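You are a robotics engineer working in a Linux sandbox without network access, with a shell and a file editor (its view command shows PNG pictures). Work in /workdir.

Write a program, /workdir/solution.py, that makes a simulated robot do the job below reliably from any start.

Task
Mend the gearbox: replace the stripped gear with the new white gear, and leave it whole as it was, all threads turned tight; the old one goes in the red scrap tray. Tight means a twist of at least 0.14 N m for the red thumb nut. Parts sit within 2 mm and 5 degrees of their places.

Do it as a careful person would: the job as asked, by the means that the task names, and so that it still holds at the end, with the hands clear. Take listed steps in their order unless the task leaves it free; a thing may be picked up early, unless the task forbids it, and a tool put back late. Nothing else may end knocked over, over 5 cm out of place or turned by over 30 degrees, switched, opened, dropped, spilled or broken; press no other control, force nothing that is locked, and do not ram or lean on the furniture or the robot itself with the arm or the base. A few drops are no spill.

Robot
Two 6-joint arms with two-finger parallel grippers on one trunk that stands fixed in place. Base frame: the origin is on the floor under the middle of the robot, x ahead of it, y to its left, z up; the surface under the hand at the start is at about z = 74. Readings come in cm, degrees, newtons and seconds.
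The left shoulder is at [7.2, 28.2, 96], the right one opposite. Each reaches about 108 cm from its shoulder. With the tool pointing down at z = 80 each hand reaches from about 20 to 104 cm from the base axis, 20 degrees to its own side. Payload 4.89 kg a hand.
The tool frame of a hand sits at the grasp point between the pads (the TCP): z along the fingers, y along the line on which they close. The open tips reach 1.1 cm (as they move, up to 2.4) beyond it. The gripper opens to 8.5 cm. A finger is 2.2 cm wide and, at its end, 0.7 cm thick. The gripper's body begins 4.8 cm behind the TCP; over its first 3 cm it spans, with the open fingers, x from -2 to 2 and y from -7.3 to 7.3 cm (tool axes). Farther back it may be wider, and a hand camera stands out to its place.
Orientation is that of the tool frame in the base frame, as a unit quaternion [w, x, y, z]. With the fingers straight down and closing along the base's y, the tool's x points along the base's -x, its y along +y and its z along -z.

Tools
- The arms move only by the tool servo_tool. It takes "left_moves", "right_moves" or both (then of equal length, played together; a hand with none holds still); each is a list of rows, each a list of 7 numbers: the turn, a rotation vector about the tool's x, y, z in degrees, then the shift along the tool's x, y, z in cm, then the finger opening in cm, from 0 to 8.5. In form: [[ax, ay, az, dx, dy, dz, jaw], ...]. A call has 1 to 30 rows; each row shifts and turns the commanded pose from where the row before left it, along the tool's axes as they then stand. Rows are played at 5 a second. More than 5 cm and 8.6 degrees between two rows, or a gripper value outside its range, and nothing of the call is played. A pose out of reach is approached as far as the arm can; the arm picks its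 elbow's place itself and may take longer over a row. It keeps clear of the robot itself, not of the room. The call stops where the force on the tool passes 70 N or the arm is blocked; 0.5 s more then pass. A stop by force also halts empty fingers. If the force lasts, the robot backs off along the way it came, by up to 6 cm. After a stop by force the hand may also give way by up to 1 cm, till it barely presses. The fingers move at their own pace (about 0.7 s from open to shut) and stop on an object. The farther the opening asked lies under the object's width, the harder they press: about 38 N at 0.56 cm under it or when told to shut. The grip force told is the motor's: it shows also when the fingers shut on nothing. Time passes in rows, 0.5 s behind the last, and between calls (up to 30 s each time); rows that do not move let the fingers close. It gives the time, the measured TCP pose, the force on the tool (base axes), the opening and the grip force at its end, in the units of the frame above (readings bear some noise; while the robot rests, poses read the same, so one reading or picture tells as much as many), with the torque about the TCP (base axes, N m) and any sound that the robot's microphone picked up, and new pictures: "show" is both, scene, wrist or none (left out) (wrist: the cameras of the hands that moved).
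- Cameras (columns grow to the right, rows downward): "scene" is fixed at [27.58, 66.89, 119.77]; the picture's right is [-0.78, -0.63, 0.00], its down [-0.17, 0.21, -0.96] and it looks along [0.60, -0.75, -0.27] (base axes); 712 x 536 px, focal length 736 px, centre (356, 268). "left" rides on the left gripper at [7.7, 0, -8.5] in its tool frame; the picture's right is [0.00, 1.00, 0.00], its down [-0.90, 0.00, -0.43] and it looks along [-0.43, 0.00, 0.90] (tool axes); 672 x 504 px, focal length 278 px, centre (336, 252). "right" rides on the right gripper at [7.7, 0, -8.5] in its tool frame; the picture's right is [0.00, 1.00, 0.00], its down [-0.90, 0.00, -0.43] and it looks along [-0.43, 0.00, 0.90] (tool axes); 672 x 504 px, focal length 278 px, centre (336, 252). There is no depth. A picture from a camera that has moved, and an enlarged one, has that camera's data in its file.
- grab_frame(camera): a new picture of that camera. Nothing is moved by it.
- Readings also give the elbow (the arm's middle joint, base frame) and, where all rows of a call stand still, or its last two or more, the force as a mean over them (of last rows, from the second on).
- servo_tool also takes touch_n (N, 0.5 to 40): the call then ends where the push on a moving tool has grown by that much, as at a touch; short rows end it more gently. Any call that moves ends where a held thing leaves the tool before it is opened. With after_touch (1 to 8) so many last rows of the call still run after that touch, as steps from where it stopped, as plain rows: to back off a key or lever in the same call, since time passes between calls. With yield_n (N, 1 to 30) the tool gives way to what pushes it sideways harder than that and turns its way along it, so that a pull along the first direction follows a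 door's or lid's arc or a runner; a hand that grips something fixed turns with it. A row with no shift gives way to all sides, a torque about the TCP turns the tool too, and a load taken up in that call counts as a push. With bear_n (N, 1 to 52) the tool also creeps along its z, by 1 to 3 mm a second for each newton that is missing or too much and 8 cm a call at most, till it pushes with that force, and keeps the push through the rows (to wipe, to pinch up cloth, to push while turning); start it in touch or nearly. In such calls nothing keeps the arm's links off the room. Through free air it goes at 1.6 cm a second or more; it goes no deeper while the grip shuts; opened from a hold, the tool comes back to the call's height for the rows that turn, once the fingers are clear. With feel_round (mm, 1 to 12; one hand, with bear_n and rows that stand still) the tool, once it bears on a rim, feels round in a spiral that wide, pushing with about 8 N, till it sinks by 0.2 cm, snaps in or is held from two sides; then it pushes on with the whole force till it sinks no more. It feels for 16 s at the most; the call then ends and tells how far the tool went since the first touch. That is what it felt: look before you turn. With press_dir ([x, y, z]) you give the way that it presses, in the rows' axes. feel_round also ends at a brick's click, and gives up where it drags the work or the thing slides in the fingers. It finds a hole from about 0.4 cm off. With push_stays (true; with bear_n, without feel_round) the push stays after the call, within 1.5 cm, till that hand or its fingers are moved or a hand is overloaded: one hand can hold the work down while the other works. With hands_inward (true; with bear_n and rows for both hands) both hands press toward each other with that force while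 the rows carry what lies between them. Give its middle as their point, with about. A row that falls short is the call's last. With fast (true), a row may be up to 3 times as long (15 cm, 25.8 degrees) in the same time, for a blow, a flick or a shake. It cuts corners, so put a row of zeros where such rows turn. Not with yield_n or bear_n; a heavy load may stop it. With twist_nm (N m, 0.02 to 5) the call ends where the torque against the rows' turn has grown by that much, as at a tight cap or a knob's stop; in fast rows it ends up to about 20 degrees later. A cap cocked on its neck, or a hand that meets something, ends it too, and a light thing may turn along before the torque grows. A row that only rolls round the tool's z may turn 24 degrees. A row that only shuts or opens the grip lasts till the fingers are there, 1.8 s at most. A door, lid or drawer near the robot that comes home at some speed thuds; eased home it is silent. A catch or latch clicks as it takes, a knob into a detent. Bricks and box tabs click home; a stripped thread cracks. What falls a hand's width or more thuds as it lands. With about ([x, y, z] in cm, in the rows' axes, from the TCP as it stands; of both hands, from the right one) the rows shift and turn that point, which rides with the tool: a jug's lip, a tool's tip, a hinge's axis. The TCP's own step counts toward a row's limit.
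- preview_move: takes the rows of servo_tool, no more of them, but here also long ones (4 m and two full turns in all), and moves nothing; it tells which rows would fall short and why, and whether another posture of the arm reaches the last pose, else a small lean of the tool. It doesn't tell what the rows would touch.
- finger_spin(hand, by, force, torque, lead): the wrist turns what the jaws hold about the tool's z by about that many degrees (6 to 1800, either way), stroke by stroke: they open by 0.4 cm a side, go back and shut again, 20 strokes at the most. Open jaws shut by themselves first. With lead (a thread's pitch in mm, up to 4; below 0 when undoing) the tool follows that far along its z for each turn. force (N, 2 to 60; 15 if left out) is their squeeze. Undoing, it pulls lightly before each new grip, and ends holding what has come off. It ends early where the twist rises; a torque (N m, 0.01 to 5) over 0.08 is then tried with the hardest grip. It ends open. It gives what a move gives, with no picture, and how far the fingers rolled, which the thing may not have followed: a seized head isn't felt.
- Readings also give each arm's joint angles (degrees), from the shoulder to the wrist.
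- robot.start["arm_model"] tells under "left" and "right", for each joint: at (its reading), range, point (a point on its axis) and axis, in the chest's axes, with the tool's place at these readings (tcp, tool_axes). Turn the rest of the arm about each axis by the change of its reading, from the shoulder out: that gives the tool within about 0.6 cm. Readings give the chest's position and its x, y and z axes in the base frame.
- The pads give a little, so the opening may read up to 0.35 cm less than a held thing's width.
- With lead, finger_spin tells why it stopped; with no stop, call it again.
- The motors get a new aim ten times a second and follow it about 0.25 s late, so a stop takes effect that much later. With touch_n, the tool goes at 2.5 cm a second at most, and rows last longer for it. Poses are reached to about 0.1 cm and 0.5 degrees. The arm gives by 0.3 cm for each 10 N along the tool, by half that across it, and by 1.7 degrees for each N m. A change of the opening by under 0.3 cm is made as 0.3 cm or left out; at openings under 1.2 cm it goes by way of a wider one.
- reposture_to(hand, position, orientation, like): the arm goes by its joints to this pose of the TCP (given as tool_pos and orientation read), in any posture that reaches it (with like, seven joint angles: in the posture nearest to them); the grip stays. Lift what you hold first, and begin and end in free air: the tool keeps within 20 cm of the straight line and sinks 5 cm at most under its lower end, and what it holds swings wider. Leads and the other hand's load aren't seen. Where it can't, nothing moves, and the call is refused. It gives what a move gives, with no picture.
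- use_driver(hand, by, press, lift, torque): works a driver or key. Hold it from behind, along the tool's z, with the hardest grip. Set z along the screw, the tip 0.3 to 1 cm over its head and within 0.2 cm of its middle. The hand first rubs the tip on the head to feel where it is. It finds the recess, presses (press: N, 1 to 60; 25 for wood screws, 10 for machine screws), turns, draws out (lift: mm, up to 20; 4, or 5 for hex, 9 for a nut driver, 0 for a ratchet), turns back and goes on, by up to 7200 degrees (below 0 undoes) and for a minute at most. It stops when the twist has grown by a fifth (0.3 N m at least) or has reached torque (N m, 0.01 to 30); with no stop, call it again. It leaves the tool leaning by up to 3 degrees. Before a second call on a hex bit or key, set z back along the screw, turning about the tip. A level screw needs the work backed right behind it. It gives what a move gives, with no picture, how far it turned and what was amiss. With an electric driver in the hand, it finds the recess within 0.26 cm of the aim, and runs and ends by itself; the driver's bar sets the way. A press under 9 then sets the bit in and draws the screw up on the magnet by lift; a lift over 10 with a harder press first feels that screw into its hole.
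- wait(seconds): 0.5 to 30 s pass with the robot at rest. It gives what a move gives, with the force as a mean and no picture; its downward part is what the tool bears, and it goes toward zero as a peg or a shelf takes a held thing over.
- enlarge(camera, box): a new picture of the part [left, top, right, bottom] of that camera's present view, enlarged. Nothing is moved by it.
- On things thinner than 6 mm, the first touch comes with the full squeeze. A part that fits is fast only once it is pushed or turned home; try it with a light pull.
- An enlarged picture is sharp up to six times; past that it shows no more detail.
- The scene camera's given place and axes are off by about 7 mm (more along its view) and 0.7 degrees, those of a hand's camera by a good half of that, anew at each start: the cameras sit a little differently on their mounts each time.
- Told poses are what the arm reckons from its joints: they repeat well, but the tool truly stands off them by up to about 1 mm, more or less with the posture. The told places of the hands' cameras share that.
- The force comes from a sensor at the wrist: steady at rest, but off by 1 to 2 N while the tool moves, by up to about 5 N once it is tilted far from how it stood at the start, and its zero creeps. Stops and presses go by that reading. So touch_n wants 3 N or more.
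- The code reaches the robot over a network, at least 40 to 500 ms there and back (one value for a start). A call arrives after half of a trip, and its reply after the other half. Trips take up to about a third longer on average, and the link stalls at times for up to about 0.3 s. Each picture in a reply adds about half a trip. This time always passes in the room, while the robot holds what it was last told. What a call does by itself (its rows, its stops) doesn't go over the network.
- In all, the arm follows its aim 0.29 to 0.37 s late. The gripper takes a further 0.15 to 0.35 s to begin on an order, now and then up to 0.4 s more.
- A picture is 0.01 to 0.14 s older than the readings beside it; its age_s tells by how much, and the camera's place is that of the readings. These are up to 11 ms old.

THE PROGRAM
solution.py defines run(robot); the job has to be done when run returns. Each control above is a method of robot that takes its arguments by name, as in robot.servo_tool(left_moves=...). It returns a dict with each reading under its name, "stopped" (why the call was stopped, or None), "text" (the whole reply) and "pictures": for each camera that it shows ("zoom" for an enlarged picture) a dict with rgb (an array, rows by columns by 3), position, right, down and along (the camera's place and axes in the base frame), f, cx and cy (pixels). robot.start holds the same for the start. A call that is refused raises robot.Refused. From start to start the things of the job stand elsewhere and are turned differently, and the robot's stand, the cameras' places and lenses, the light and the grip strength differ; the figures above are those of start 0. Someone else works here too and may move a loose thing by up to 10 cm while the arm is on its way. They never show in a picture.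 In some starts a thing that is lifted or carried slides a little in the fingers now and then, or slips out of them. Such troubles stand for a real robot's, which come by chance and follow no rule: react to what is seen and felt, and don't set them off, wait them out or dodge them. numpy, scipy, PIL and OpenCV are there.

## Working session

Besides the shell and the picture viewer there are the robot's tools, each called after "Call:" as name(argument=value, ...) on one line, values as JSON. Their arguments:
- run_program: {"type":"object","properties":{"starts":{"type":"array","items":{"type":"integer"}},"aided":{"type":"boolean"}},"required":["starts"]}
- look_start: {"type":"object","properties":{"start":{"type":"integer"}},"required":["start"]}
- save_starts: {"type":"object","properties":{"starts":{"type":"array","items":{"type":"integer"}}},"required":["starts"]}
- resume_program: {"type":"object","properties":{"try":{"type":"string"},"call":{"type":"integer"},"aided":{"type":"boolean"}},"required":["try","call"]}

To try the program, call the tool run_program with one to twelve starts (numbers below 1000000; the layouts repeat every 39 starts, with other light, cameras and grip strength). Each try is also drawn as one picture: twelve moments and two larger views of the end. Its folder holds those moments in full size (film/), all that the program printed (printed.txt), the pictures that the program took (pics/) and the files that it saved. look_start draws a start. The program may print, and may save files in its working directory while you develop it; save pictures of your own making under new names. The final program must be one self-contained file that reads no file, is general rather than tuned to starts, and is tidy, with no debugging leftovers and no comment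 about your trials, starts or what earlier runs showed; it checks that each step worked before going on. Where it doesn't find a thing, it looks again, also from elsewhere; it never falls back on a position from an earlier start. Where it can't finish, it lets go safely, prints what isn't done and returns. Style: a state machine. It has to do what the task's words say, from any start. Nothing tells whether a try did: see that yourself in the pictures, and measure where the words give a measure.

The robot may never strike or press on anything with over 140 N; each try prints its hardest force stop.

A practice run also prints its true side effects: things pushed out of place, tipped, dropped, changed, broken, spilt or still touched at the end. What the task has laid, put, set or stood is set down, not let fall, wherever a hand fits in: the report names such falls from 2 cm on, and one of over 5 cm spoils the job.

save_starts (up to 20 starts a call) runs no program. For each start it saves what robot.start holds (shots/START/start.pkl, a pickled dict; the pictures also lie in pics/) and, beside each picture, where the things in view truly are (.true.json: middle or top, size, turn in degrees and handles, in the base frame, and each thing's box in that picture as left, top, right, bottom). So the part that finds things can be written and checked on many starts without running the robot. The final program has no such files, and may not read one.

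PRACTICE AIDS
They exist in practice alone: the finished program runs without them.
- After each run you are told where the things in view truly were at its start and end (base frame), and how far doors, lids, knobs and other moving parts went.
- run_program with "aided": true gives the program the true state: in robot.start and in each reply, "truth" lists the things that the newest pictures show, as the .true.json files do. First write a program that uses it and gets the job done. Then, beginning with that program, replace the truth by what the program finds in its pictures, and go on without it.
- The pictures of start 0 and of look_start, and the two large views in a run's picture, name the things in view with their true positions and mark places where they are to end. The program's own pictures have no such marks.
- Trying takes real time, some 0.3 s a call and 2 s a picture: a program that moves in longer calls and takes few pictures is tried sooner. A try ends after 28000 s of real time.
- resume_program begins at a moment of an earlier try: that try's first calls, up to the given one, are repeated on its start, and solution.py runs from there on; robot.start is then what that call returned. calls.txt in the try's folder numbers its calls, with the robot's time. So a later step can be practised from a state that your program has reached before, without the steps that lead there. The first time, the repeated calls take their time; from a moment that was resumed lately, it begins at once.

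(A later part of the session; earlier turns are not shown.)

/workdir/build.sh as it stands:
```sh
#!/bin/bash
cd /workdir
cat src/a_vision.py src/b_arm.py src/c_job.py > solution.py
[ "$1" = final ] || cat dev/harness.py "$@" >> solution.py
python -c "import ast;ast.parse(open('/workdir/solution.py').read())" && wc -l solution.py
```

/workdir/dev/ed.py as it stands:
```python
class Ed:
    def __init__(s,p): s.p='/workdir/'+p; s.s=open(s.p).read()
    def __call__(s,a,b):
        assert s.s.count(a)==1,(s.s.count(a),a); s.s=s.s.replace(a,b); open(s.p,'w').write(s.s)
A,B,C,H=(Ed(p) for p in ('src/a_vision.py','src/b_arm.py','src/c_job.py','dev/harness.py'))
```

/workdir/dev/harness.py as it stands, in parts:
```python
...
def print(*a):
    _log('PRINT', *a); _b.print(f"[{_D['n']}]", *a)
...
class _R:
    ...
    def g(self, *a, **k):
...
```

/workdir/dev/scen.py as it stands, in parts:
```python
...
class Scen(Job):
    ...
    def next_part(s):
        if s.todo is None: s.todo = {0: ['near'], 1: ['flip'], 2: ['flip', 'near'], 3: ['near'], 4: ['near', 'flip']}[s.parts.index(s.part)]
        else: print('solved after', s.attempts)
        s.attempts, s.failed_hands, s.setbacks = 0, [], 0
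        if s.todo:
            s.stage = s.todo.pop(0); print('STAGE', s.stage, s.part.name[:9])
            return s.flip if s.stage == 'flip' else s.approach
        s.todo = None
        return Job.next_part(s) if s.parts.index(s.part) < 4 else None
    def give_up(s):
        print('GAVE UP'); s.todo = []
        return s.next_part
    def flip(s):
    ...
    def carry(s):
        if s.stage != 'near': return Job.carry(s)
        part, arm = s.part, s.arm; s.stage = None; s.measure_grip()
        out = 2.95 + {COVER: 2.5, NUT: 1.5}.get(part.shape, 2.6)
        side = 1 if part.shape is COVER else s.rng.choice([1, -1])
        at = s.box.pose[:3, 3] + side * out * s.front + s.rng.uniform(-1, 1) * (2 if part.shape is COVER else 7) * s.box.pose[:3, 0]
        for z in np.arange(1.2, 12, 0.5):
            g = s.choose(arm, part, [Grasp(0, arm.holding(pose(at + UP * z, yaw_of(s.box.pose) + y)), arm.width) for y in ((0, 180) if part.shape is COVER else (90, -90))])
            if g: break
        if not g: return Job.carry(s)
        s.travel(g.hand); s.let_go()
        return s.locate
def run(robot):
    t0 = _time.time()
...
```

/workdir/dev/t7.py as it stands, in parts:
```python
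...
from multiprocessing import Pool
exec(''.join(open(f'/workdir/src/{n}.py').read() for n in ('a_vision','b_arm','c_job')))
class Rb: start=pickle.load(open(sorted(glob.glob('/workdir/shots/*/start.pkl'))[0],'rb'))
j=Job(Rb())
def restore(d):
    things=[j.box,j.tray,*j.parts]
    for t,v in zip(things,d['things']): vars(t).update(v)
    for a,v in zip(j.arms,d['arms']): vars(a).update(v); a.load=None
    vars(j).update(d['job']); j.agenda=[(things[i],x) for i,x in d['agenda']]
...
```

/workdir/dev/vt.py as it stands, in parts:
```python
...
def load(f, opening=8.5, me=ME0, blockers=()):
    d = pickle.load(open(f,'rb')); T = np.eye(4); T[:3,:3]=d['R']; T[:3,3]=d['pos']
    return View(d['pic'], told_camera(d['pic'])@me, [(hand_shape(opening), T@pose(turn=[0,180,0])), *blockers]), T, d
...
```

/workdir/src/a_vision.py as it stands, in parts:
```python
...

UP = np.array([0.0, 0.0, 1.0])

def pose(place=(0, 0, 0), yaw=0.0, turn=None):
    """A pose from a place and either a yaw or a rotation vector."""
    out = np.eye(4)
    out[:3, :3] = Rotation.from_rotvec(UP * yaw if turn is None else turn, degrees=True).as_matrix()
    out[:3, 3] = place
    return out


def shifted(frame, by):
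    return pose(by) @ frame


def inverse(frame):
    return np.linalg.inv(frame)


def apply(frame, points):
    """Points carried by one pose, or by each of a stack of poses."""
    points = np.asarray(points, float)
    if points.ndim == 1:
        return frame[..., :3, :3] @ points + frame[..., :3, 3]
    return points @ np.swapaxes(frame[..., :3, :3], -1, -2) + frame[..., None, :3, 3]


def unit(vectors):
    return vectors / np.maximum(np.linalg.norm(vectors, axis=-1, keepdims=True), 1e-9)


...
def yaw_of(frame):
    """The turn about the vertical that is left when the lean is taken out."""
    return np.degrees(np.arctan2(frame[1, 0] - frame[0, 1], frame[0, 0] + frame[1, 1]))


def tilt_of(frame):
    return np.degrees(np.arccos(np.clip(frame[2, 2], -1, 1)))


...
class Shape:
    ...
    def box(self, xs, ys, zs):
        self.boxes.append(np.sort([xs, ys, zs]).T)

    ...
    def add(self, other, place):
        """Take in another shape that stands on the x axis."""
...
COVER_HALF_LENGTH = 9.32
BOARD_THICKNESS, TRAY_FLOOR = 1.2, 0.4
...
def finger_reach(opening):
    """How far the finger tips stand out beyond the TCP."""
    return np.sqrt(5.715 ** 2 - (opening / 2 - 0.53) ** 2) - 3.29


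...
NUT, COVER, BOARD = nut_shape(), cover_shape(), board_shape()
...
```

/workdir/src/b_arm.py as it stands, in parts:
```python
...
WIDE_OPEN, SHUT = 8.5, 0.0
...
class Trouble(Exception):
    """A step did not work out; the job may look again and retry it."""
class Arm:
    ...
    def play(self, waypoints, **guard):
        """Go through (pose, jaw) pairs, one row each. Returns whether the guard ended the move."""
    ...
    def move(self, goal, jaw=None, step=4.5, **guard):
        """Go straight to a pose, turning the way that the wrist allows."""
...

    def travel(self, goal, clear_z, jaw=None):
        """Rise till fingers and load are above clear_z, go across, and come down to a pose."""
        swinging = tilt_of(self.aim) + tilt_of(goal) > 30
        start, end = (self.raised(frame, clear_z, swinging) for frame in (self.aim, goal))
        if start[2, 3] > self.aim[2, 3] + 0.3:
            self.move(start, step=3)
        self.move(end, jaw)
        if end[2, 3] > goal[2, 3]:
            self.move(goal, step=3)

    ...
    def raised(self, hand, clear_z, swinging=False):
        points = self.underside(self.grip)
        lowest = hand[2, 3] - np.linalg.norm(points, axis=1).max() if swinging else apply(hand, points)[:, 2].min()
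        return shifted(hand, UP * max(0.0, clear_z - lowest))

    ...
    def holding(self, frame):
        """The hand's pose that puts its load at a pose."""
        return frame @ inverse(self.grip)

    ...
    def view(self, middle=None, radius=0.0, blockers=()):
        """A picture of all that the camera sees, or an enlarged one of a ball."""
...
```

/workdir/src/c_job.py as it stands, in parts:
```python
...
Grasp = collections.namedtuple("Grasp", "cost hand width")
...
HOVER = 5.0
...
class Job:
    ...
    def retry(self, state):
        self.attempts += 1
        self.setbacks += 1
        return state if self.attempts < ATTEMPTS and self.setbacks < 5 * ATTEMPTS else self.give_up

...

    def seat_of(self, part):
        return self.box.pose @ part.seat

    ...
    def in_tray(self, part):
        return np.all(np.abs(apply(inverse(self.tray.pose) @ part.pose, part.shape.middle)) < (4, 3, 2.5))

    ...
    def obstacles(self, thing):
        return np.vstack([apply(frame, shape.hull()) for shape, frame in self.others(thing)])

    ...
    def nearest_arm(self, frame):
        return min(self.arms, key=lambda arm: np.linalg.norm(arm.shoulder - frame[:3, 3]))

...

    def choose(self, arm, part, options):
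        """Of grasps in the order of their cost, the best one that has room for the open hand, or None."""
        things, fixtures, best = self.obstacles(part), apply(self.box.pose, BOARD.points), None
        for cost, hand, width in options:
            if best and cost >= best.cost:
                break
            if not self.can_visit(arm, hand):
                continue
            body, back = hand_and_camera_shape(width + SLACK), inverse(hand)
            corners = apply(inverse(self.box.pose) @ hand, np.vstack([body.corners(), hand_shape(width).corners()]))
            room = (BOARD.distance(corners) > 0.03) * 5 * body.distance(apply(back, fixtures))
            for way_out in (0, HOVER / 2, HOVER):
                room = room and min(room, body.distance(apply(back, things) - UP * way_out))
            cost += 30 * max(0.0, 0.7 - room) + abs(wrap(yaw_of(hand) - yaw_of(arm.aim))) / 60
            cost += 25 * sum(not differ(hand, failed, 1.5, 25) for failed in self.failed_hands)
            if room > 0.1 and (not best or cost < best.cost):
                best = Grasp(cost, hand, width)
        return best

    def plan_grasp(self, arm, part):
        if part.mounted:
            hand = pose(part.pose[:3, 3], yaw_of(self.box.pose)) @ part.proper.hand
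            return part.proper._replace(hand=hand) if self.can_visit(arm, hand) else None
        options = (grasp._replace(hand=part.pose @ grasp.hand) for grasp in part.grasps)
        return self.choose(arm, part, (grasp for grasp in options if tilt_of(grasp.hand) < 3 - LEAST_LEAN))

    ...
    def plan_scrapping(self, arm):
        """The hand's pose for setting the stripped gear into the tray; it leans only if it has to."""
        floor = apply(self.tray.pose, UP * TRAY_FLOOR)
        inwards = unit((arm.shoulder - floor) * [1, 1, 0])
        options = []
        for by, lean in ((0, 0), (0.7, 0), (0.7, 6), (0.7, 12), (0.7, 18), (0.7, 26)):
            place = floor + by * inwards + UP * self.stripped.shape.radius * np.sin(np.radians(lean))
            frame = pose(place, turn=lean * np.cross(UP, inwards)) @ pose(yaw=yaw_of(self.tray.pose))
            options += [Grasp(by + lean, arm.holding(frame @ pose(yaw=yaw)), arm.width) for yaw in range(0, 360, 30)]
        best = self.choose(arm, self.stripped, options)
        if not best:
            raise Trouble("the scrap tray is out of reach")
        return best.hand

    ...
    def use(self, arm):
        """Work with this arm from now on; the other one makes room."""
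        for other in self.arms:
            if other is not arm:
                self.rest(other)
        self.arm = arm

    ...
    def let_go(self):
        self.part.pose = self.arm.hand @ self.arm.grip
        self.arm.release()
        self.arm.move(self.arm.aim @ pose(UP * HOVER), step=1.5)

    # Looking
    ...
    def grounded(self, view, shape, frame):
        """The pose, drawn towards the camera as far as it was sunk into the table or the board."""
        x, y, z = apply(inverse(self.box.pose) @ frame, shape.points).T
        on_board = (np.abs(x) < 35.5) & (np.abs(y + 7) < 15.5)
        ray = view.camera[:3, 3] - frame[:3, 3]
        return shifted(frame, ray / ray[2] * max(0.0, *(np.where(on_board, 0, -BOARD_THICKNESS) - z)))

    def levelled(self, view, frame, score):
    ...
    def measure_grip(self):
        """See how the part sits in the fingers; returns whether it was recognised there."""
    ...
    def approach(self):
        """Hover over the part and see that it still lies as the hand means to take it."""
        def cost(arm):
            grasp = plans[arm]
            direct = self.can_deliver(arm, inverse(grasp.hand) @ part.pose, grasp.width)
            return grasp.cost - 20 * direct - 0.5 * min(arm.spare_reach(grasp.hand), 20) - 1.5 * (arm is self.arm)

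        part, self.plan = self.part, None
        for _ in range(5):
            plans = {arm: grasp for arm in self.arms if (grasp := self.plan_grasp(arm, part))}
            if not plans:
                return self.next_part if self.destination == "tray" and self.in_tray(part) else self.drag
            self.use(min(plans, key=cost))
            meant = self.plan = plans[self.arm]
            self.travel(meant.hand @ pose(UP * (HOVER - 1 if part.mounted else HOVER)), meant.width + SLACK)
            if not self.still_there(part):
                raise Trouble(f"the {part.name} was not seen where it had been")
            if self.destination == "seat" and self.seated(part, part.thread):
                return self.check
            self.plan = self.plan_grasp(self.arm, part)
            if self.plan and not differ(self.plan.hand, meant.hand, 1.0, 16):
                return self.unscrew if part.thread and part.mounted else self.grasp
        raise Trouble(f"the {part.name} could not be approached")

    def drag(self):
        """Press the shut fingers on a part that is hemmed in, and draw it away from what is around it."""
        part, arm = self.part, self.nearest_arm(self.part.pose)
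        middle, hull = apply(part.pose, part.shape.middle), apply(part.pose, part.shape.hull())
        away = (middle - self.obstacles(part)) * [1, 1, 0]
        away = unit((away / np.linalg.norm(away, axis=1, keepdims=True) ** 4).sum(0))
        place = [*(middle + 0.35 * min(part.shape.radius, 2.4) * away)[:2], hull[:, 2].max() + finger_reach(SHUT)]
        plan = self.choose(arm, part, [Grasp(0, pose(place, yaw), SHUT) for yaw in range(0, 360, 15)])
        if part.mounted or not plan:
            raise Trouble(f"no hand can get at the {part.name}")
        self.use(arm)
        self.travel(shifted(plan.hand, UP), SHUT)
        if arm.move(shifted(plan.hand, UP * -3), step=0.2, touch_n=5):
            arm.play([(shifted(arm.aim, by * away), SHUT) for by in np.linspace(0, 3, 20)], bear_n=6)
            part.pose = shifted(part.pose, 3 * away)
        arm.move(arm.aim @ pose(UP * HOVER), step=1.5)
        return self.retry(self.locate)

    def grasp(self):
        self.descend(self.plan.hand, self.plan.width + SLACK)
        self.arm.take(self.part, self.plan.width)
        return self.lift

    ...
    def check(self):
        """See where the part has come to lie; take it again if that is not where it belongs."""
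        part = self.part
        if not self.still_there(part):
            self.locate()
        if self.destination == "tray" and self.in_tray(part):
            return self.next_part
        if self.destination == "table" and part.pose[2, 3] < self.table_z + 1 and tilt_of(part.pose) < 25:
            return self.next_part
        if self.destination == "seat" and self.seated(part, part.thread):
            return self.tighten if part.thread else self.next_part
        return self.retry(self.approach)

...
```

```bash
cd /workdir && sed -n 375,640p src/a_vision.py
```

```text
def told_camera(picture):
    camera = np.eye(4)
    camera[:3] = np.array([picture[key] for key in ("right", "down", "along", "position")]).T
    return camera


class View:
    """One picture, its camera, its edges, and the things known to be in the way."""

    def __init__(self, picture, camera, blockers):
        self.rgb = np.ascontiguousarray(picture["rgb"], np.uint8)
        self.told, self.camera = told_camera(picture), camera
        self.focal = picture["f"]
        self.centre = np.array([picture["cx"], picture["cy"]]) - 0.5
        self.size = np.array(self.rgb.shape[1::-1])
        self.blockers = list(blockers)
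        self.hsv = cv2.cvtColor(cv2.blur(self.rgb, (3, 3)).astype(np.float32) / 255, cv2.COLOR_RGB2HSV)
        self.washed_out = cv2.erode((self.rgb.min(2) > 243).astype(np.uint8), np.ones((5, 5))) > 0
        self._find_edges()

    def _find_edges(self):
        logs = np.log(cv2.GaussianBlur(self.rgb.astype(np.float32), (0, 0), 1.1) + 25)
        dx, dy = (cv2.Scharr(logs, -1, *order, scale=1 / 32) for order in ((1, 0), (0, 1)))
        xx, yy, xy = (dx * dx).sum(2), (dy * dy).sum(2), (dx * dy).sum(2)
        strength = np.sqrt((xx + yy + np.hypot(xx - yy, 2 * xy)) / 2)
        angle = np.arctan2(2 * xy, xx - yy) / 2
        rows, cols = np.indices(strength.shape, np.float32)
        ahead, behind = (cv2.remap(strength, cols + s * np.cos(angle), rows + s * np.sin(angle),
                                   cv2.INTER_CUBIC, borderMode=cv2.BORDER_REPLICATE) for s in (1, -1))
        crest = (strength > ahead) & (strength >= behind) & (strength > max(0.015, 3 * np.median(strength)))
        offset = (ahead - behind)[crest] / (2 * (2 * strength - ahead - behind)[crest])
        normal = angle[crest]
        self.edges = np.c_[cols[crest] + offset * np.cos(normal), rows[crest] + offset * np.sin(normal)]
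        self.edge_tangents, self.edge_strengths = np.c_[-np.sin(normal), np.cos(normal)], strength[crest]
        self.tree = cKDTree(self._key(self.edges, normal))
        self.distances = np.stack([
            cv2.distanceTransform((~(crest & (np.cos(2 * (angle - k * np.pi / DIRECTIONS)) > 0.8))).astype(np.uint8),
                                  cv2.DIST_L2, 3) for k in range(DIRECTIONS)]).clip(0, 1000)

    @staticmethod
    def _key(pixels, normal):
        return np.c_[pixels, 4 * np.cos(2 * normal), 4 * np.sin(2 * normal)]

    def project(self, points):
        local = (points - self.camera[:3, 3]) @ self.camera[:3, :3]
        return self.centre + self.focal * local[..., :2] / np.maximum(local[..., 2:], 0.1)

    def rays(self, pixels):
        return unit(np.c_[(pixels - self.centre) / self.focal, np.ones(len(pixels))] @ self.camera[:3, :3].T)

    def on_plane(self, pixels, z):
        rays = self.rays(pixels)
        return self.camera[:3, 3] + rays * (z - self.camera[2, 3]) / np.minimum(rays[:, 2:], -0.05)

    def scale(self, point):
        """Pixels for each cm at a point."""
        return self.focal / max((point - self.camera[:3, 3]) @ self.camera[:3, 2], 1.0)

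    def apart(self, points, point):
        """How far points look to be from a point, in cm."""
        return np.linalg.norm(self.project(points) - self.project(point), axis=-1) / self.scale(point)

    def within(self, pixels):
        return ((pixels > 2) & (pixels < self.size - 3)).all(-1)

    def cell(self, pixels):
        whole = np.rint(pixels).astype(int).clip(0, self.size - 1)
        return whole[..., 1], whole[..., 0]

    def shows(self, points):
        shown = self.within(self.project(points))
        for shape, frame in self.blockers:
            back = inverse(frame)
            shown &= ~shape.hides(apply(back, points), apply(back, self.camera[:3, 3]))
        return shown

    def has_colour(self, colour, cells=..., glare=0.0):
        hue, width, least, most = COLOURS[colour]
        hues, saturations, values = np.moveaxis(self.hsv[cells], -1, 0)
        saturated = (saturations >= least * (1 - glare)) & (saturations <= most)
        return (np.abs(wrap(hues - hue)) <= width) & saturated & (values > 0.08)

    def tells(self, shape, frames):
        """Whether the shape can be told at these poses: edge-on, flat things look like any straight edge."""
        slant = (unit(frames[..., :3, 3] - self.camera[:3, 3]) * frames[..., :3, 2]).sum(-1)
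        return (np.abs(slant) > 0.33) | (shape is NUT)

    def facing(self, shape, frame):
        """The edge points and tangents that the shape turns towards the camera, in its own frame."""
        return shape.seen_from(apply(inverse(frame), self.camera[:3, 3]))

    def outline(self, shape, frame):
        points, tangents = self.facing(shape, frame)
        placed = apply(frame, points)
        shown = self.shows(placed) & ~self.washed_out[self.cell(self.project(placed))]
        return points[shown], tangents[shown]

    def trace(self, frames, points, tangents):
        """Where edge points fall in the picture, and the angle of their normals."""
        pixels = self.project(apply(frames, points))
        along = self.project(apply(frames, points + 0.01 * tangents)) - pixels
        return pixels, np.arctan2(along[..., 0], -along[..., 1])

    def likeness(self, frames, points, tangents, width):
        """For each pose, the share of the outline that has a like edge within about width pixels."""
        pixels, normal = self.trace(frames, points, tangents)
        direction = np.rint(normal * DIRECTIONS / np.pi).astype(int) % DIRECTIONS
        distance = self.distances[(direction, *self.cell(pixels))]
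        return (self.within(pixels) / (1 + (distance / width) ** 2)).mean(-1)

    def match(self, frame, points, tangents, width):
        """For each edge point: its normal, the way along it to the nearest like edge, and a weight."""
        pixels, angle = self.trace(frame, points, tangents)
        normal = np.c_[np.cos(angle), np.sin(angle)]
        if not len(self.edges):
            return normal, np.zeros(len(points)), np.zeros(len(points))
        distance, nearest = self.tree.query(self._key(pixels, angle))
        miss = ((self.edges[nearest] - pixels) * normal).sum(1)
        return normal, miss, np.exp(-(miss / width) ** 2 / 2 - (distance / (width + 2.5)) ** 4 / 2)

    def weakest_share(self, shape, frame):
        """The share of the outline that is met, among its edges of the direction that is met the least."""
        normal, _, weight = self.match(frame, *self.outline(shape, frame), 2.5)
        by_direction = (normal @ circle(1, 0, 16)[:, :2].T) ** 4
        return (weight @ by_direction / (by_direction.sum(0) + 2)).min()

    def share_in_sight(self, shape, frame):
        return self.shows(apply(frame, self.facing(shape, frame)[0])).mean()

    def colour_share(self, shape, frame):
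        """The share of the shape's spots in sight that have their colour."""
        right = [self.has_colour(colour, self.cell(self.project(apply(frame, spot))), glare=0.35)
                 for colour, spot in shape.spots if self.shows(apply(frame, [spot]))[0]]
        return np.mean(right or [0.0])

    def looks_worn(self, frame):
        """Whether the face of a gear at this pose is yellowed and blotchy."""
        points = apply(frame, circle(1.8, 0.8 * (apply(inverse(frame), self.camera[:3, 3])[2] > 0), 60))
        _, saturations, values = self.hsv[self.cell(self.project(points[self.shows(points)]))].T
        blotches = np.abs((np.roll(values, 2) + np.roll(values, -2)) / (2 * values + 1e-3) - 1)
        return len(values) > 0 and np.median(saturations) + 5 * np.median(blotches) > 0.42


def fit(view, shape, guess, spread, axes=np.eye(3)):
    """The pose near a guess at which the shape's outline best lies on the picture's edges.

    spread is the doubt about the guess: three shifts along and three turns about the axes.
    Returns the pose and the share of the outline that was met.
    """
    spread = np.array(spread, float)
    pivot = apply(guess, shape.middle)

    def poses(steps):
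        moves = np.atleast_2d(steps) * spread
        turns = Rotation.from_rotvec(moves[:, 3:] @ axes.T, degrees=True).as_matrix()
        out = np.tile(guess, (len(moves), 1, 1))
        out[:, :3, :3] = turns @ guess[:3, :3]
        out[:, :3, 3] = pivot + turns @ (guess[:3, 3] - pivot) + moves[:, :3] @ axes.T
        return out

    def settle(step, widths):
        points, tangents = view.outline(shape, poses(step)[0])
        if len(points) < 30:
            return 0.0, step
        for width in widths:
            frames = poses(np.vstack([step, step + 0.01 * np.eye(6)]))
            normal, miss, weight = view.match(frames[0], points, tangents, width)
            pixels = view.project(apply(frames, points))
            slope = ((pixels[1:] - pixels[0]) * normal).sum(-1) / 0.01
            pull = slope * weight / width ** 2
            step = step + np.linalg.solve(pull @ slope.T + 2 * np.eye(6), pull @ miss - 2 * step)
        return view.match(poses(step)[0], points, tangents, widths[-1])[2].mean(), step

    points, tangents = view.outline(shape, guess)
    if len(points) < 30:
        return guess, 0.0
    dice = np.random.default_rng(0)
    some = dice.permutation(len(points))[:90]
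    width = max(1.5, 0.2 * view.scale(pivot) * spread[:3].max())
    steps = dice.normal(size=(3000, 6))
    steps[0] = 0
    steps = steps[np.argsort(-view.likeness(poses(steps), points[some], tangents[some], width))[:40]]
    for reach in (0.4, 0.25, 0.15, 0.08):
        width = max(1.5, 0.6 * width)
        brood = steps + reach * dice.normal(size=(30, *steps.shape)) * np.linspace(0, 1, 30)[:, None, None]
        scores = view.likeness(poses(brood.reshape(-1, 6)), points[some], tangents[some], width).reshape(30, -1)
        steps = brood[scores.argmax(0), np.arange(len(steps))][np.argsort(-scores.max(0))]
    trials = [settle(step, (4, 3, 2, 1.5, 1, 1)) for step in [np.zeros(6), *steps[:14]]]
    _, step = max(trials, key=lambda trial: trial[0] - 0.002 * trial[1] @ trial[1])
    score, step = settle(step, (2, 1.5, 1, 1, 1, 1))
    return poses(step)[0], score


def fit_near_or_far(view, shape, guess, spread, axes=np.eye(3)):
    """A fit close to the guess, unless one with thrice the spread is clearly better."""
    near, far = (fit(view, shape, guess, np.multiply(spread, factor), axes) for factor in (1, 3))
    return far if far[1] > near[1] + 0.03 else near


def search(view, shape, heights, allowed):
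    """Rough poses, best first, at which the shape may lie with its middle at one of the heights.

    In each of its aspects, some points of its outline are tried on each of the picture's stronger
    edges. allowed tells for an array of middles which of them come into question.
    """
    masks = {colour: view.has_colour(colour) for colour in dict(shape.spots)}
    coloured = np.any(list(masks.values()), axis=0).astype(np.uint8)
    halo = circle(1.2 * np.hypot(shape.radius, shape.height / 2), 0, 12) @ view.camera[:3, :3].T
    in_sight = view.shows(view.on_plane(view.edges, max(heights)))
    strong = np.flatnonzero(cv2.dilate(coloured, np.ones((7, 7)))[view.cell(view.edges)] & in_sight)
    strong = strong[np.argsort(-view.edge_strengths[strong])[:9000:2]]
    pixels, steps = np.tile(view.edges[strong], (2, 1)), np.kron([[1], [-1]], view.edge_tangents[strong])
    rays = view.rays(pixels)
    towards = -rays if shape.round else np.tile(UP, (len(rays), 1))
    axes = basis(towards, np.cross(np.cross(rays, view.rays(pixels + steps)), towards))
    found = []
    for aspect in shape.aspects:
        eye = pose(turn=aspect)[:3, 2]
        points, tangents = shape.seen_from(shape.middle + 30 * eye)
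        some = np.linspace(0, len(points) - 1, 48).astype(int)
        for anchor, z in itertools.product(some[::6], heights):
            frames = np.tile(np.eye(4), (len(pixels), 1, 1))
            frames[:, :3, :3] = axes @ basis(eye, tangents[anchor]).T
            rise = frames[:, 2:3, :3] @ (points[anchor] - shape.middle)
            frames[:, :3, 3] = view.on_plane(pixels, z + rise) - apply(frames, points[anchor])
            frames = frames[allowed(apply(frames, shape.middle)) & view.tells(shape, frames)]
            right = [masks[colour][view.cell(view.project(apply(frames, spot)))] for colour, spot in shape.spots]
            frames = frames[np.mean(right, axis=0) > 0.65]
            for chosen, count in ((some[1::4], 300), (some, 20)):
                scores = view.likeness(frames, points[chosen], tangents[chosen], 1.3 + view.focal / 500)
                best = np.argsort(-scores)[:count]
                frames = frames[best]
            blending = coloured[view.cell(view.project(apply(frames, [shape.middle]) + halo))].mean(1)
            found += zip(scores[best] * (1 - 0.5 * blending * (shape is NUT)), frames)
    return [frame for score, frame in sorted(found, key=lambda item: -item[0]) if score > 0.25]


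def distinct(frames, count, unlike):
    """The first so many poses that are unlike each other."""
    chosen = []
    for frame in frames:
        if all(unlike(frame, other) for other in chosen):
            chosen.append(frame)
        if len(chosen) == count:
            break
    return chosen


def identify(view, shape, guesses):
    """Of the fits near the guesses, the pose that explains the most edges, and its score."""
    def evidence(result):
        frame, score = result
        length = len(view.outline(shape, frame)[0]) * view.scale(frame[:3, 3]) * view.tells(shape, frame)
        return (score * np.sqrt(view.colour_share(shape, frame)) - 0.45) * length

    def refined(guess):
        spread = [0.6, 0.12, 0.12, {0: 8, 30: 10}.get(shape.period, 2), 7, 7]
        return fit(view, shape, guess, spread, basis(guess[:3, 3] - view.camera[:3, 3], view.camera[:3, 0]))

    best = max(map(refined, guesses), key=evidence)
    return best if shape.flip is None else max(best, refined(best[0] @ shape.flip), key=evidence)
```

```bash
cd /workdir && export OMP_NUM_THREADS=1 OPENBLAS_NUM_THREADS=1 && python - <<'EOF'
exec(open('/workdir/dev/ed.py').read())
s=open('src/c_job.py').read()
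a=s.index('    def drag('); b=s.index('    def grasp(self)')
C(s[a:b],'''    def touch_down(self, tips, depth):
        """Lower the shut fingers to a depth below a place; returns whether they touched anything."""
        place = np.add(tips, UP * finger_reach(SHUT))
        arm = self.nearest_arm(pose(place))
        plan = self.choose(arm, [Grasp(0, pose(place, yaw), SHUT) for yaw in range(0, 360, 15)])
        if self.part.mounted or not plan:
            raise Trouble(f"no hand can get at the {self.part.name}")
        self.use(arm)
        self.travel(shifted(plan.hand, UP * 2), SHUT)
        return arm.move(shifted(plan.hand, UP * -depth), step=0.2, touch_n=5)

    def drag(self):
        """Press on a part that is hemmed in, and draw it away from what is around it."""
        part = self.part
        middle, hull = apply(part.pose, part.shape.middle), apply(part.pose, part.shape.hull())
        away = (middle - self.obstacles(part)) * FLAT
        away = unit((away / np.linalg.norm(away, axis=1, keepdims=True) ** 4).sum(0))
        if self.touch_down([*(middle + 0.35 * min(part.shape.radius, 2.4) * away)[:2], hull[:, 2].max()], 3):
            self.arm.play([(shifted(self.arm.aim, by * away), SHUT) for by in np.linspace(0, 3, 20)], bear_n=6)
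        self.arm.back_off(HOVER)
        return self.retry(self.locate)

    def push(self):
        """Push the cover lengthwise, so that an end of it stands clear of the box."""
        cover = self.part
        along = cover.pose[:3, 0] * np.sign((cover.pose - self.box.pose)[:3, 3] @ cover.pose[:3, 0])
        end, way = apply(cover.pose, UP * 0.25) - COVER_HALF_LENGTH * along, unit(along * FLAT)
        tips = end - 1.8 * way
        tips[2] = max(tips[2] - 0.7, self.ground_under(tips) + 0.15)
        self.touch_down(tips, 0)
        self.arm.move(shifted(self.arm.aim, 4.5 * way), step=0.3, touch_n=12)
        self.arm.back_off(HOVER)
        return self.retry(self.locate)

''')
C('''                return self.next_part if self.destination == "tray" and self.in_tray(part) else self.drag
''','''                if self.destination == "tray" and self.in_tray(part):
                    return self.next_part
                return self.push if part.shape is COVER and self.attempts % 2 else self.drag
''')
C('''        x, y, z = apply(inverse(self.box.pose) @ frame, shape.points).T
        on_board = (np.abs(x) < 35.5) & (np.abs(y + 7) < 15.5)
        ray = view.camera[:3, 3] - frame[:3, 3]
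        return shifted(frame, ray / ray[2] * max(0.0, *(np.where(on_board, 0, -BOARD_THICKNESS) - z)))
''','''        points, ray = apply(frame, shape.points), view.camera[:3, 3] - frame[:3, 3]
        return shifted(frame, ray / ray[2] * max(0.0, *(self.ground_under(points) - points[:, 2])))
''')
C('''    def seat_of(self, part):''','''    def ground_under(self, points):
        x, y, _ = apply(inverse(self.box.pose), points).T
        return self.table_z + BOARD_THICKNESS * ((np.abs(x) < 35.5) & (np.abs(y + 7) < 15.5))

    def seat_of(self, part):''')
A('''UP = np.array([0.0, 0.0, 1.0])''','''UP, FLAT = np.array([0.0, 0.0, 1.0]), np.array([1.0, 1.0, 0.0])''')
B('''    def travel(self, goal, clear_z''','''    def back_off(self, way):
        self.move(self.aim @ pose(UP * way), step=1.5)

    def travel(self, goal, clear_z''')
C('''        self.arm.move(self.arm.aim @ pose(UP * HOVER), step=1.5)
''','''        self.arm.back_off(HOVER)
''')
C("def choose(self, arm, part, options):","def choose(self, arm, options):")
C("things, fixtures, best = self.obstacles(part),","things, fixtures, best = self.obstacles(self.part),")
for n in ('b_arm','c_job'):
    s=open(f'src/{n}.py').read()
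    s=s.replace('* [1, 1, 0])','* FLAT)').replace('self.choose(arm, part, ','self.choose(arm, ').replace('self.choose(arm, self.stripped, ','self.choose(arm, ')
    open(f'src/{n}.py','w').write(s)
s=open('dev/scen.py').read()
s=s.replace("s.choose(arm, part, ","s.choose(arm, ").replace("{0: ['near'], 1: ['flip'], 2: ['flip', 'near'], 3: ['near'], 4: ['near', 'flip']}","{0: [], 1: [], 2: ['near', 'fall', 'flip', 'fall']}").replace("s.parts.index(s.part) < 4","s.parts.index(s.part) < 2")
s=s.replace("""        if s.stage != 'near'""","""        if s.stage == 'fall':
            s.stage = None; s.measure_grip()
            s.travel(shifted(s.arm.raised(s.arm.holding(s.seat_of(s.part)), s.clear_z), s.rng.uniform(1, 4) * s.rng.choice([1, 1, -0.6]) * s.front)); s.let_go()
            return s.retry(s.locate)
        if s.stage != 'near'""").replace("""        return s.locate
def run""","""        return s.retry(s.locate)
def run""").replace("""        print('GAVE UP'); s.todo = []
        return s.next_part""","""        print('GAVE UP')""")
open('dev/scen.py','w').write(s)
EOF
python - <<'EOF'
exec(open('/workdir/dev/t7.py').read().split("def one")[0])
restore(pickle.load(open('/workdir/runs/019_start96/s0321_drag.pkl','rb')))
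def tr(h,*a): print(h[:3,3].round(2),yaw_of(h)); raise StopIteration
j.use=lambda a: None; j.travel=tr
try: j.push()
except StopIteration: pass
for by in (2,3,4):
    p=j.part; keep=p.pose; p.pose=shifted(keep,(0,by,0)); print(by,[g and (round(g.cost),round(yaw_of(g.hand)),round(tilt_of(g.hand))) for g in (j.plan_grasp(a,p) for a in j.arms)]); p.pose=keep
EOF
./build.sh dev/scen.py
```

```text
[79.89 -6.29 80.72] 0.0
2 [(132, -90, 13), (105, -95, 42)]
3 [(132, -90, 13), (105, -95, 42)]
4 [(132, -90, 13), (105, -95, 42)]
1763 solution.py
```

```bash
cd /workdir && python - <<'EOF'
exec(open('/workdir/dev/ed.py').read())
C("tips = end - 1.8 * way","tips = end - 2.2 * way")
C("shifted(self.arm.aim, 4.5 * way)","shifted(self.arm.aim, 5 * way)")
EOF
./build.sh dev/scen.py
```

```text
1763 solution.py
```

Call:
run_program(starts=[98,99,100,101,102,103,117,124], aided=true)

```text
start 98: the program ran to its end; ended at 2859 s after 647 calls; force stops 0; side effects: none; picture: runs/020_start98/film.png
truly, at the start (base frame, cm): gearbox cover middle [85.5, -1.1, 84.2], turned -90.0 degrees; white gear middle [79.7, -25.0, 76.0], turned 43.0 degrees; green gear middle [85.5, -2.0, 82.2], turned -90.0 degrees; yellow output gear middle [85.5, -5.3, 84.1], turned -90.0 degrees; red thumb nut middle [85.5, 7.0, 84.6], turned -90.0 degrees; red thumb nut middle [85.5, -9.2, 84.6], turned -90.0 degrees; stripped gear middle [85.5, 1.4, 81.3], turned -90.0 degrees; red scrap tray top [95.4, 6.5, 75.6], turned -85.0 degrees
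truly, at the end (base frame, cm): gearbox cover middle [89.6, 3.1, 78.5], turned -89.0 degrees; white gear middle [79.7, -25.0, 76.0], turned 43.0 degrees; green gear middle [85.5, -2.0, 82.2], turned -90.0 degrees; yellow output gear middle [85.5, -5.3, 84.1], turned -89.0 degrees; red thumb nut middle [71.5, 6.8, 74.7], turned -153.0 degrees; red thumb nut middle [71.4, -9.2, 74.7], turned 176.0 degrees; stripped gear middle [85.5, 1.4, 81.3], turned -90.0 degrees; red scrap tray top [95.5, 6.5, 75.6], turned -85.0 degrees; gearbox bed middle [85.5, -1.1, 80.2], turned -90.0 degrees; gearbox board middle [92.5, -1.0, 75.1], turned -90.0 degrees; red scrap tray middle [95.5, 6.5, 76.3], turned -85.0 degrees; leaflet middle [121.6, 1.7, 87.3], turned -90.0 degrees; red shop rag middle [84.7, -51.4, 75.9], its own corners [[82.0, -51.1, 74.1], [77.8, -47.6, 77.1], [78.8, -53.9, 77.4], [94.9, -59.3, 74.1]], 26% lying open; teal club t-shirt middle [122.4, -31.3, 77.2], its own corners (two of the hem, then the upper outer ends) [[122.0, -23.4, 74.1], [122.8, -30.6, 74.1], [112.6, -36.2, 74.1], [130.1, -25.8, 74.1]], the middle of its top edge [120.2, -39.7, 74.5], 20% lying open; blue shop rag middle [104.3, -50.0, 75.6], its own corners [[112.2, -55.1, 75.3], [108.7, -45.2, 74.1], [95.6, -47.9, 74.2], [103.2, -61.1, 74.4]], 34% lying open
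[129] STAGE near cover
[182] solved after 3
[182] STAGE fall cover
[195] carry: the right hand fell short of its goal
[221] approach: the cover was not seen where it had been
[258] push: no hand can get at the cover
[330] approach: the cover was not seen where it had been
[366] approach: the cover was not seen where it had been
[383] approach: the cover was not seen where it had been
[445] approach: the cover was not seen where it had been
[538] approach: the cover was not seen where it had been
[571] grasp: the fingers did not close on the cover
[639] approach: the cover was not seen where it had been
[647] approach: the cover was not seen where it had been
[647] GAVE UP
calls 647 sim 2851.7 real 4963

start 99: the program ran to its end; ended at 1107 s after 368 calls; force stops 0; side effects: none; picture: runs/020_start99/film.png
truly, at the start (base frame, cm): gearbox cover middle [80.5, 3.9, 84.2], turned -90.0 degrees; white gear middle [79.1, 21.2, 76.0], turned 128.0 degrees; green gear middle [80.5, 3.0, 82.2], turned -90.0 degrees; yellow output gear middle [80.5, -0.3, 84.1], turned -90.0 degrees; red thumb nut middle [80.5, 12.0, 84.6], turned -90.0 degrees; red thumb nut middle [80.5, -4.2, 84.6], turned -90.0 degrees; stripped gear middle [80.5, 6.4, 81.3], turned -90.0 degrees; red scrap tray top [87.5, -17.5, 75.6], turned -90.0 degrees; gearbox bed middle [80.5, 3.9, 80.2], turned -90.0 degrees; red scrap tray middle [87.5, -17.5, 76.3], turned -90.0 degrees
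truly, at the end (base frame, cm): gearbox cover middle [56.6, 5.7, 74.8], turned -90.0 degrees; white gear middle [79.1, 21.2, 76.0], turned 128.0 degrees; green gear middle [80.5, 3.0, 82.2], turned -90.0 degrees; yellow output gear middle [80.5, -0.3, 84.1], turned -90.0 degrees; red thumb nut middle [65.7, 11.7, 74.7], turned -153.0 degrees; red thumb nut middle [66.6, -4.2, 74.7], turned 146.0 degrees; stripped gear middle [80.5, 6.4, 81.3], turned -89.0 degrees; red scrap tray top [87.5, -17.5, 75.6], turned -90.0 degrees; gearbox bed middle [80.5, 3.9, 80.2], turned -90.0 degrees; gearbox board middle [87.5, 4.0, 75.1], turned -90.0 degrees; red scrap tray middle [87.5, -17.5, 76.3], turned -90.0 degrees
[104] park: the thumb nut at the output end left the fingers
[142] STAGE near cover
[188] park: the cover left the fingers
[208] solved after 4
[208] STAGE fall cover
[260] solved after 3
[260] STAGE flip cover
[273] flip: the cover left the fingers
[302] solved after 1
[302] STAGE fall cover
[311] lift: the cover left the fingers
[346] turn_over: the cover left the fingers
[368] solved after 3
calls 368 sim 1107.0 real 2084

start 100: the program ran to its end; ended at 931 s after 294 calls; force stops 0; side effects: none; picture: runs/020_start100/film.png
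truly, at the start (base frame, cm): gearbox cover middle [75.5, -1.1, 84.2], turned -90.0 degrees; white gear middle [62.7, -18.4, 74.8], turned -61.0 degrees; green gear middle [75.5, -2.0, 82.2], turned -90.0 degrees; yellow output gear middle [75.5, -5.3, 84.1], turned -90.0 degrees; red thumb nut middle [75.5, 7.0, 84.6], turned -90.0 degrees; red thumb nut middle [75.5, -9.2, 84.6], turned -90.0 degrees; stripped gear middle [75.5, 1.4, 81.3], turned -90.0 degrees; red scrap tray top [82.5, -22.5, 75.6], turned -90.0 degrees; gearbox bed middle [75.5, -1.1, 80.2], turned -90.0 degrees; red shop rag middle [74.7, -51.4, 75.9], its own corners [[72.0, -51.1, 74.1], [67.8, -47.6, 77.1], [68.8, -53.9, 77.4], [84.9, -59.3, 74.1]], 26% lying open; red scrap tray middle [82.5, -22.5, 76.3], turned -90.0 degrees; gearbox board middle [82.5, -1.0, 75.1], turned -90.0 degrees
truly, at the end (base frame, cm): gearbox cover middle [51.4, -3.7, 74.8], turned -93.0 degrees; white gear middle [62.7, -18.4, 74.8], turned -61.0 degrees; green gear middle [75.5, -2.0, 82.2], turned -90.0 degrees; yellow output gear middle [75.6, -5.4, 84.1], turned -90.0 degrees; red thumb nut middle [61.5, 6.8, 74.7], turned -154.0 degrees; red thumb nut middle [61.2, -9.5, 74.7], turned -175.0 degrees; stripped gear middle [75.5, 1.3, 81.3], turned -90.0 degrees; red scrap tray top [82.5, -22.5, 75.6], turned -90.0 degrees; gearbox bed middle [75.5, -1.1, 80.2], turned -90.0 degrees; gearbox board middle [82.5, -1.0, 75.1], turned -90.0 degrees; red scrap tray middle [82.5, -22.5, 76.3], turned -90.0 degrees
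[129] STAGE near cover
[182] solved after 3
[182] STAGE fall cover
[218] solved after 1
[218] STAGE flip cover
[259] solved after 1
[259] STAGE fall cover
[294] solved after 1
calls 294 sim 930.0 real 1579

start 101: the program ran to its end; ended at 1165 s after 372 calls; force stops 0; side effects: none; picture: runs/020_start101/film.png
truly, at the start (base frame, cm): gearbox cover middle [80.5, -6.1, 84.2], turned -90.0 degrees; white gear middle [68.1, -27.0, 74.8], turned 124.0 degrees; green gear middle [80.5, -6.9, 82.2], turned -90.0 degrees; yellow output gear middle [80.5, -10.3, 84.1], turned -90.0 degrees; red thumb nut middle [80.5, 2.0, 84.6], turned -90.0 degrees; red thumb nut middle [80.5, -14.2, 84.6], turned -90.0 degrees; stripped gear middle [80.5, -3.6, 81.3], turned -90.0 degrees; red scrap tray top [87.5, -27.5, 75.6], turned -90.0 degrees; gearbox bed middle [80.5, -6.1, 80.2], turned -90.0 degrees; red scrap tray middle [87.5, -27.5, 76.3], turned -90.0 degrees
truly, at the end (base frame, cm): gearbox cover middle [58.4, -6.1, 74.8], turned -90.0 degrees; white gear middle [68.1, -27.0, 74.8], turned 124.0 degrees; green gear middle [80.5, -7.0, 82.2], turned -90.0 degrees; yellow output gear middle [80.5, -10.3, 84.1], turned -90.0 degrees; red thumb nut middle [66.5, 1.8, 74.7], turned -152.0 degrees; red thumb nut middle [66.6, -14.2, 74.7], turned 176.0 degrees; stripped gear middle [80.5, -3.6, 81.3], turned -90.0 degrees; red scrap tray top [87.5, -27.5, 75.6], turned -90.0 degrees; gearbox bed middle [80.5, -6.1, 80.2], turned -90.0 degrees; gearbox board middle [87.5, -6.0, 75.1], turned -90.0 degrees; red scrap tray middle [87.5, -27.5, 76.3], turned -90.0 degrees
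[129] STAGE near cover
[183] solved after 3
[183] STAGE fall cover
[198] push: no hand can get at the cover
[239] solved after 4
[239] STAGE flip cover
[263] approach: the cover was not seen where it had been
[289] solved after 2
[289] STAGE fall cover
[340] push: no hand can get at the cover
[372] solved after 6
calls 372 sim 1165.1 real 2144

start 102: the program ran to its end; ended at 1187 s after 358 calls; force stops 0; side effects: none; picture: runs/020_start102/film.png
truly, at the start (base frame, cm): gearbox cover middle [60.5, 3.9, 84.2], turned -90.0 degrees; white gear middle [48.3, -11.7, 74.8], turned 2.0 degrees; green gear middle [60.5, 3.0, 82.2], turned -90.0 degrees; yellow output gear middle [60.5, -0.3, 84.1], turned -90.0 degrees; red thumb nut middle [60.5, 12.0, 84.6], turned -90.0 degrees; red thumb nut middle [60.5, -4.2, 84.6], turned -90.0 degrees; stripped gear middle [60.5, 6.4, 81.3], turned -90.0 degrees; red scrap tray top [62.4, -14.2, 75.6], turned 6.0 degrees; red scrap tray middle [62.4, -14.2, 76.3], turned 6.0 degrees; gearbox bed middle [60.5, 3.9, 80.2], turned -90.0 degrees; gearbox board middle [67.5, 4.0, 75.1], turned -90.0 degrees; red shop rag middle [59.7, -46.4, 75.9], its own corners [[57.0, -46.1, 74.1], [52.8, -42.6, 77.1], [53.8, -48.9, 77.4], [69.9, -54.3, 74.1]], 26% lying open; blue shop rag middle [79.3, -45.0, 75.6], its own corners [[87.2, -50.1, 75.3], [83.7, -40.2, 74.1], [70.6, -42.9, 74.2], [78.2, -56.1, 74.4]], 34% lying open
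truly, at the end (base frame, cm): gearbox cover middle [49.1, 10.6, 74.8], turned -90.0 degrees; white gear middle [48.3, -11.7, 74.8], turned 2.0 degrees; green gear middle [60.5, 3.0, 82.2], turned -89.0 degrees; yellow output gear middle [60.5, -0.4, 84.1], turned -91.0 degrees; red thumb nut middle [44.0, 11.6, 74.7], turned -157.0 degrees; red thumb nut middle [44.0, -4.4, 74.7], turned -158.0 degrees; stripped gear middle [60.5, 6.3, 81.3], turned -88.0 degrees; red scrap tray top [62.4, -14.2, 75.6], turned 6.0 degrees; gearbox bed middle [60.5, 3.9, 80.2], turned -90.0 degrees; gearbox board middle [67.5, 4.0, 75.1], turned -90.0 degrees; red scrap tray middle [62.4, -14.2, 76.3], turned 6.0 degrees
[132] STAGE near cover
[193] solved after 3
[193] STAGE fall cover
[229] solved after 1
[229] STAGE flip cover
[232] flip: the right hand fell short of its goal
[252] solved after 1
[252] STAGE fall cover
[267] push: no hand can get at the cover
[300] push: no hand can get at the cover
[358] GAVE UP
calls 358 sim 1187.0 real 2121

start 103: the program ran to its end; ended at 953 s after 328 calls; force stops 0; side effects: none; picture: runs/020_start103/film.png
truly, at the start (base frame, cm): gearbox cover middle [75.5, 3.9, 84.2], turned -90.0 degrees; white gear middle [62.5, -15.9, 74.8], turned 132.0 degrees; green gear middle [75.5, 3.0, 82.2], turned -90.0 degrees; yellow output gear middle [75.5, -0.3, 84.1], turned -90.0 degrees; red thumb nut middle [75.5, 12.0, 84.6], turned -90.0 degrees; red thumb nut middle [75.5, -4.2, 84.6], turned -90.0 degrees; stripped gear middle [75.5, 6.4, 81.3], turned -90.0 degrees; red scrap tray top [80.9, -16.8, 75.6], turned 16.0 degrees; red shop rag middle [74.7, -46.4, 75.9], its own corners [[72.1, -46.0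, 74.1], [67.9, -42.6, 77.1], [68.8, -48.9, 77.4], [84.9, -54.3, 74.1]], 26% lying open; gearbox bed middle [75.5, 3.9, 80.2], turned -90.0 degrees; red scrap tray middle [80.9, -16.8, 76.3], turned 16.0 degrees; gearbox board middle [82.5, 4.0, 75.1], turned -90.0 degrees
truly, at the end (base frame, cm): gearbox cover middle [51.5, -7.3, 74.8], turned 84.0 degrees; white gear middle [62.5, -15.9, 74.8], turned 132.0 degrees; green gear middle [75.5, 3.0, 82.2], turned -92.0 degrees; yellow output gear middle [75.5, -0.3, 84.1], turned -87.0 degrees; red thumb nut middle [61.5, 12.1, 74.7], turned -153.0 degrees; red thumb nut middle [61.4, -4.1, 74.7], turned 116.0 degrees; stripped gear middle [75.5, 6.4, 81.3], turned -90.0 degrees; red scrap tray top [80.9, -16.8, 75.6], turned 16.0 degrees; gearbox bed middle [75.5, 3.9, 80.2], turned -90.0 degrees; gearbox board middle [82.5, 4.0, 75.1], turned -90.0 degrees; red scrap tray middle [80.9, -16.8, 76.3], turned 16.0 degrees
[101] unscrew: the thumb nut at the output end still holds on its thread
[141] STAGE near cover
[193] solved after 3
[193] STAGE fall cover
[230] solved after 1
[230] STAGE flip cover
[236] flip: stopped in row 3 (left hand): the held thing left the tool; the commanded pose is now the measured one
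[251] lift: the cover left the fingers
[271] solved after 2
[271] STAGE fall cover
[279] lift: the cover left the fingers
[328] solved after 3
calls 328 sim 952.6 real 1798

start 117: the program ran to its end; ended at 1404 s after 388 calls; force stops 0; side effects: none; picture: runs/020_start117/film.png
truly, at the start (base frame, cm): gearbox cover middle [80.5, 3.9, 84.2], turned -90.0 degrees; white gear middle [71.6, -9.6, 76.0], turned -30.0 degrees; green gear middle [80.5, 3.0, 82.2], turned -90.0 degrees; yellow output gear middle [80.5, -0.3, 84.1], turned -90.0 degrees; red thumb nut middle [80.5, 12.0, 84.6], turned -90.0 degrees; red thumb nut middle [80.5, -4.2, 84.6], turned -90.0 degrees; stripped gear middle [80.5, 6.4, 81.3], turned -90.0 degrees; red scrap tray top [87.5, -17.5, 75.6], turned -90.0 degrees; gearbox bed middle [80.5, 3.9, 80.2], turned -90.0 degrees; red scrap tray middle [87.5, -17.5, 76.3], turned -90.0 degrees; red shop rag middle [79.7, -46.4, 75.9], its own corners [[77.0, -46.1, 74.1], [72.8, -42.6, 77.1], [73.8, -48.9, 77.4], [89.9, -54.3, 74.1]], 26% lying open; gearbox board middle [87.5, 4.0, 75.1], turned -90.0 degrees
truly, at the end (base frame, cm): gearbox cover middle [54.6, 3.8, 74.8], turned -90.0 degrees; white gear middle [67.0, -9.4, 74.8], turned -48.0 degrees; green gear middle [80.5, 3.0, 82.2], turned -91.0 degrees; yellow output gear middle [80.5, -0.3, 84.1], turned -89.0 degrees; red thumb nut middle [66.5, 11.9, 74.7], turned 176.0 degrees; red thumb nut middle [65.7, -4.2, 74.7], turned 146.0 degrees; stripped gear middle [80.5, 6.4, 81.3], turned -90.0 degrees; red scrap tray top [87.5, -17.5, 75.6], turned -90.0 degrees; gearbox bed middle [80.5, 3.9, 80.2], turned -90.0 degrees; gearbox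 board middle [87.5, 4.0, 75.1], turned -90.0 degrees
[130] STAGE near cover
[202] solved after 5
[202] STAGE fall cover
[217] push: no hand can get at the cover
[263] solved after 2
[263] STAGE flip cover
[304] solved after 1
[304] STAGE fall cover
[319] push: no hand can get at the cover
[342] drag: no hand can get at the cover
[356] drag: no hand can get at the cover
[388] solved after 8
calls 388 sim 1403.2 real 2495

start 124: the program ran to its end; ended at 1024 s after 336 calls; force stops 0; side effects: none; picture: runs/020_start124/film.png
truly, at the start (base frame, cm): gearbox cover middle [85.5, 3.9, 84.2], turned -90.0 degrees; white gear middle [75.4, -14.5, 75.7], turned 25.0 degrees; green gear middle [85.5, 3.0, 82.2], turned -90.0 degrees; yellow output gear middle [85.5, -0.3, 84.1], turned -90.0 degrees; red thumb nut middle [85.5, 12.0, 84.6], turned -90.0 degrees; red thumb nut middle [85.5, -4.2, 84.6], turned -90.0 degrees; stripped gear middle [85.5, 6.4, 81.3], turned -90.0 degrees; red scrap tray top [92.5, -17.5, 75.6], turned -90.0 degrees; gearbox bed middle [85.5, 3.9, 80.2], turned -90.0 degrees
truly, at the end (base frame, cm): gearbox cover middle [62.5, -17.0, 74.8], turned -49.0 degrees; white gear middle [75.3, -14.5, 75.7], turned 24.0 degrees; green gear middle [85.5, 3.0, 82.2], turned -88.0 degrees; yellow output gear middle [85.5, -0.3, 84.1], turned -93.0 degrees; red thumb nut middle [71.5, 11.8, 74.7], turned -153.0 degrees; red thumb nut middle [71.9, -4.0, 74.7], turned -34.0 degrees; stripped gear middle [85.5, 6.3, 81.3], turned -91.0 degrees; red scrap tray top [92.5, -17.5, 75.6], turned -90.0 degrees; red scrap tray middle [92.5, -17.5, 76.3], turned -90.0 degrees; red shop rag middle [84.7, -46.4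, 75.9], its own corners [[82.0, -46.1, 74.1], [77.8, -42.6, 77.1], [78.8, -48.9, 77.4], [94.9, -54.3, 74.1]], 26% lying open; gearbox bed middle [85.5, 3.9, 80.2], turned -90.0 degrees; gearbox board middle [92.5, 4.0, 75.1], turned -90.0 degrees; blue shop rag middle [104.3, -45.0, 75.6], its own corners [[112.2, -50.1, 75.3], [108.7, -40.2, 74.1], [95.6, -42.9, 74.2], [103.2, -56.1, 74.4]], 34% lying open
[130] STAGE near cover
[183] solved after 3
[183] STAGE fall cover
[198] push: no hand can get at the cover
[247] solved after 5
[247] STAGE flip cover
[289] solved after 1
[289] STAGE fall cover
[294] approach: the cover was not seen where it had been
[336] solved after 2
calls 336 sim 1023.7 real 1965
```

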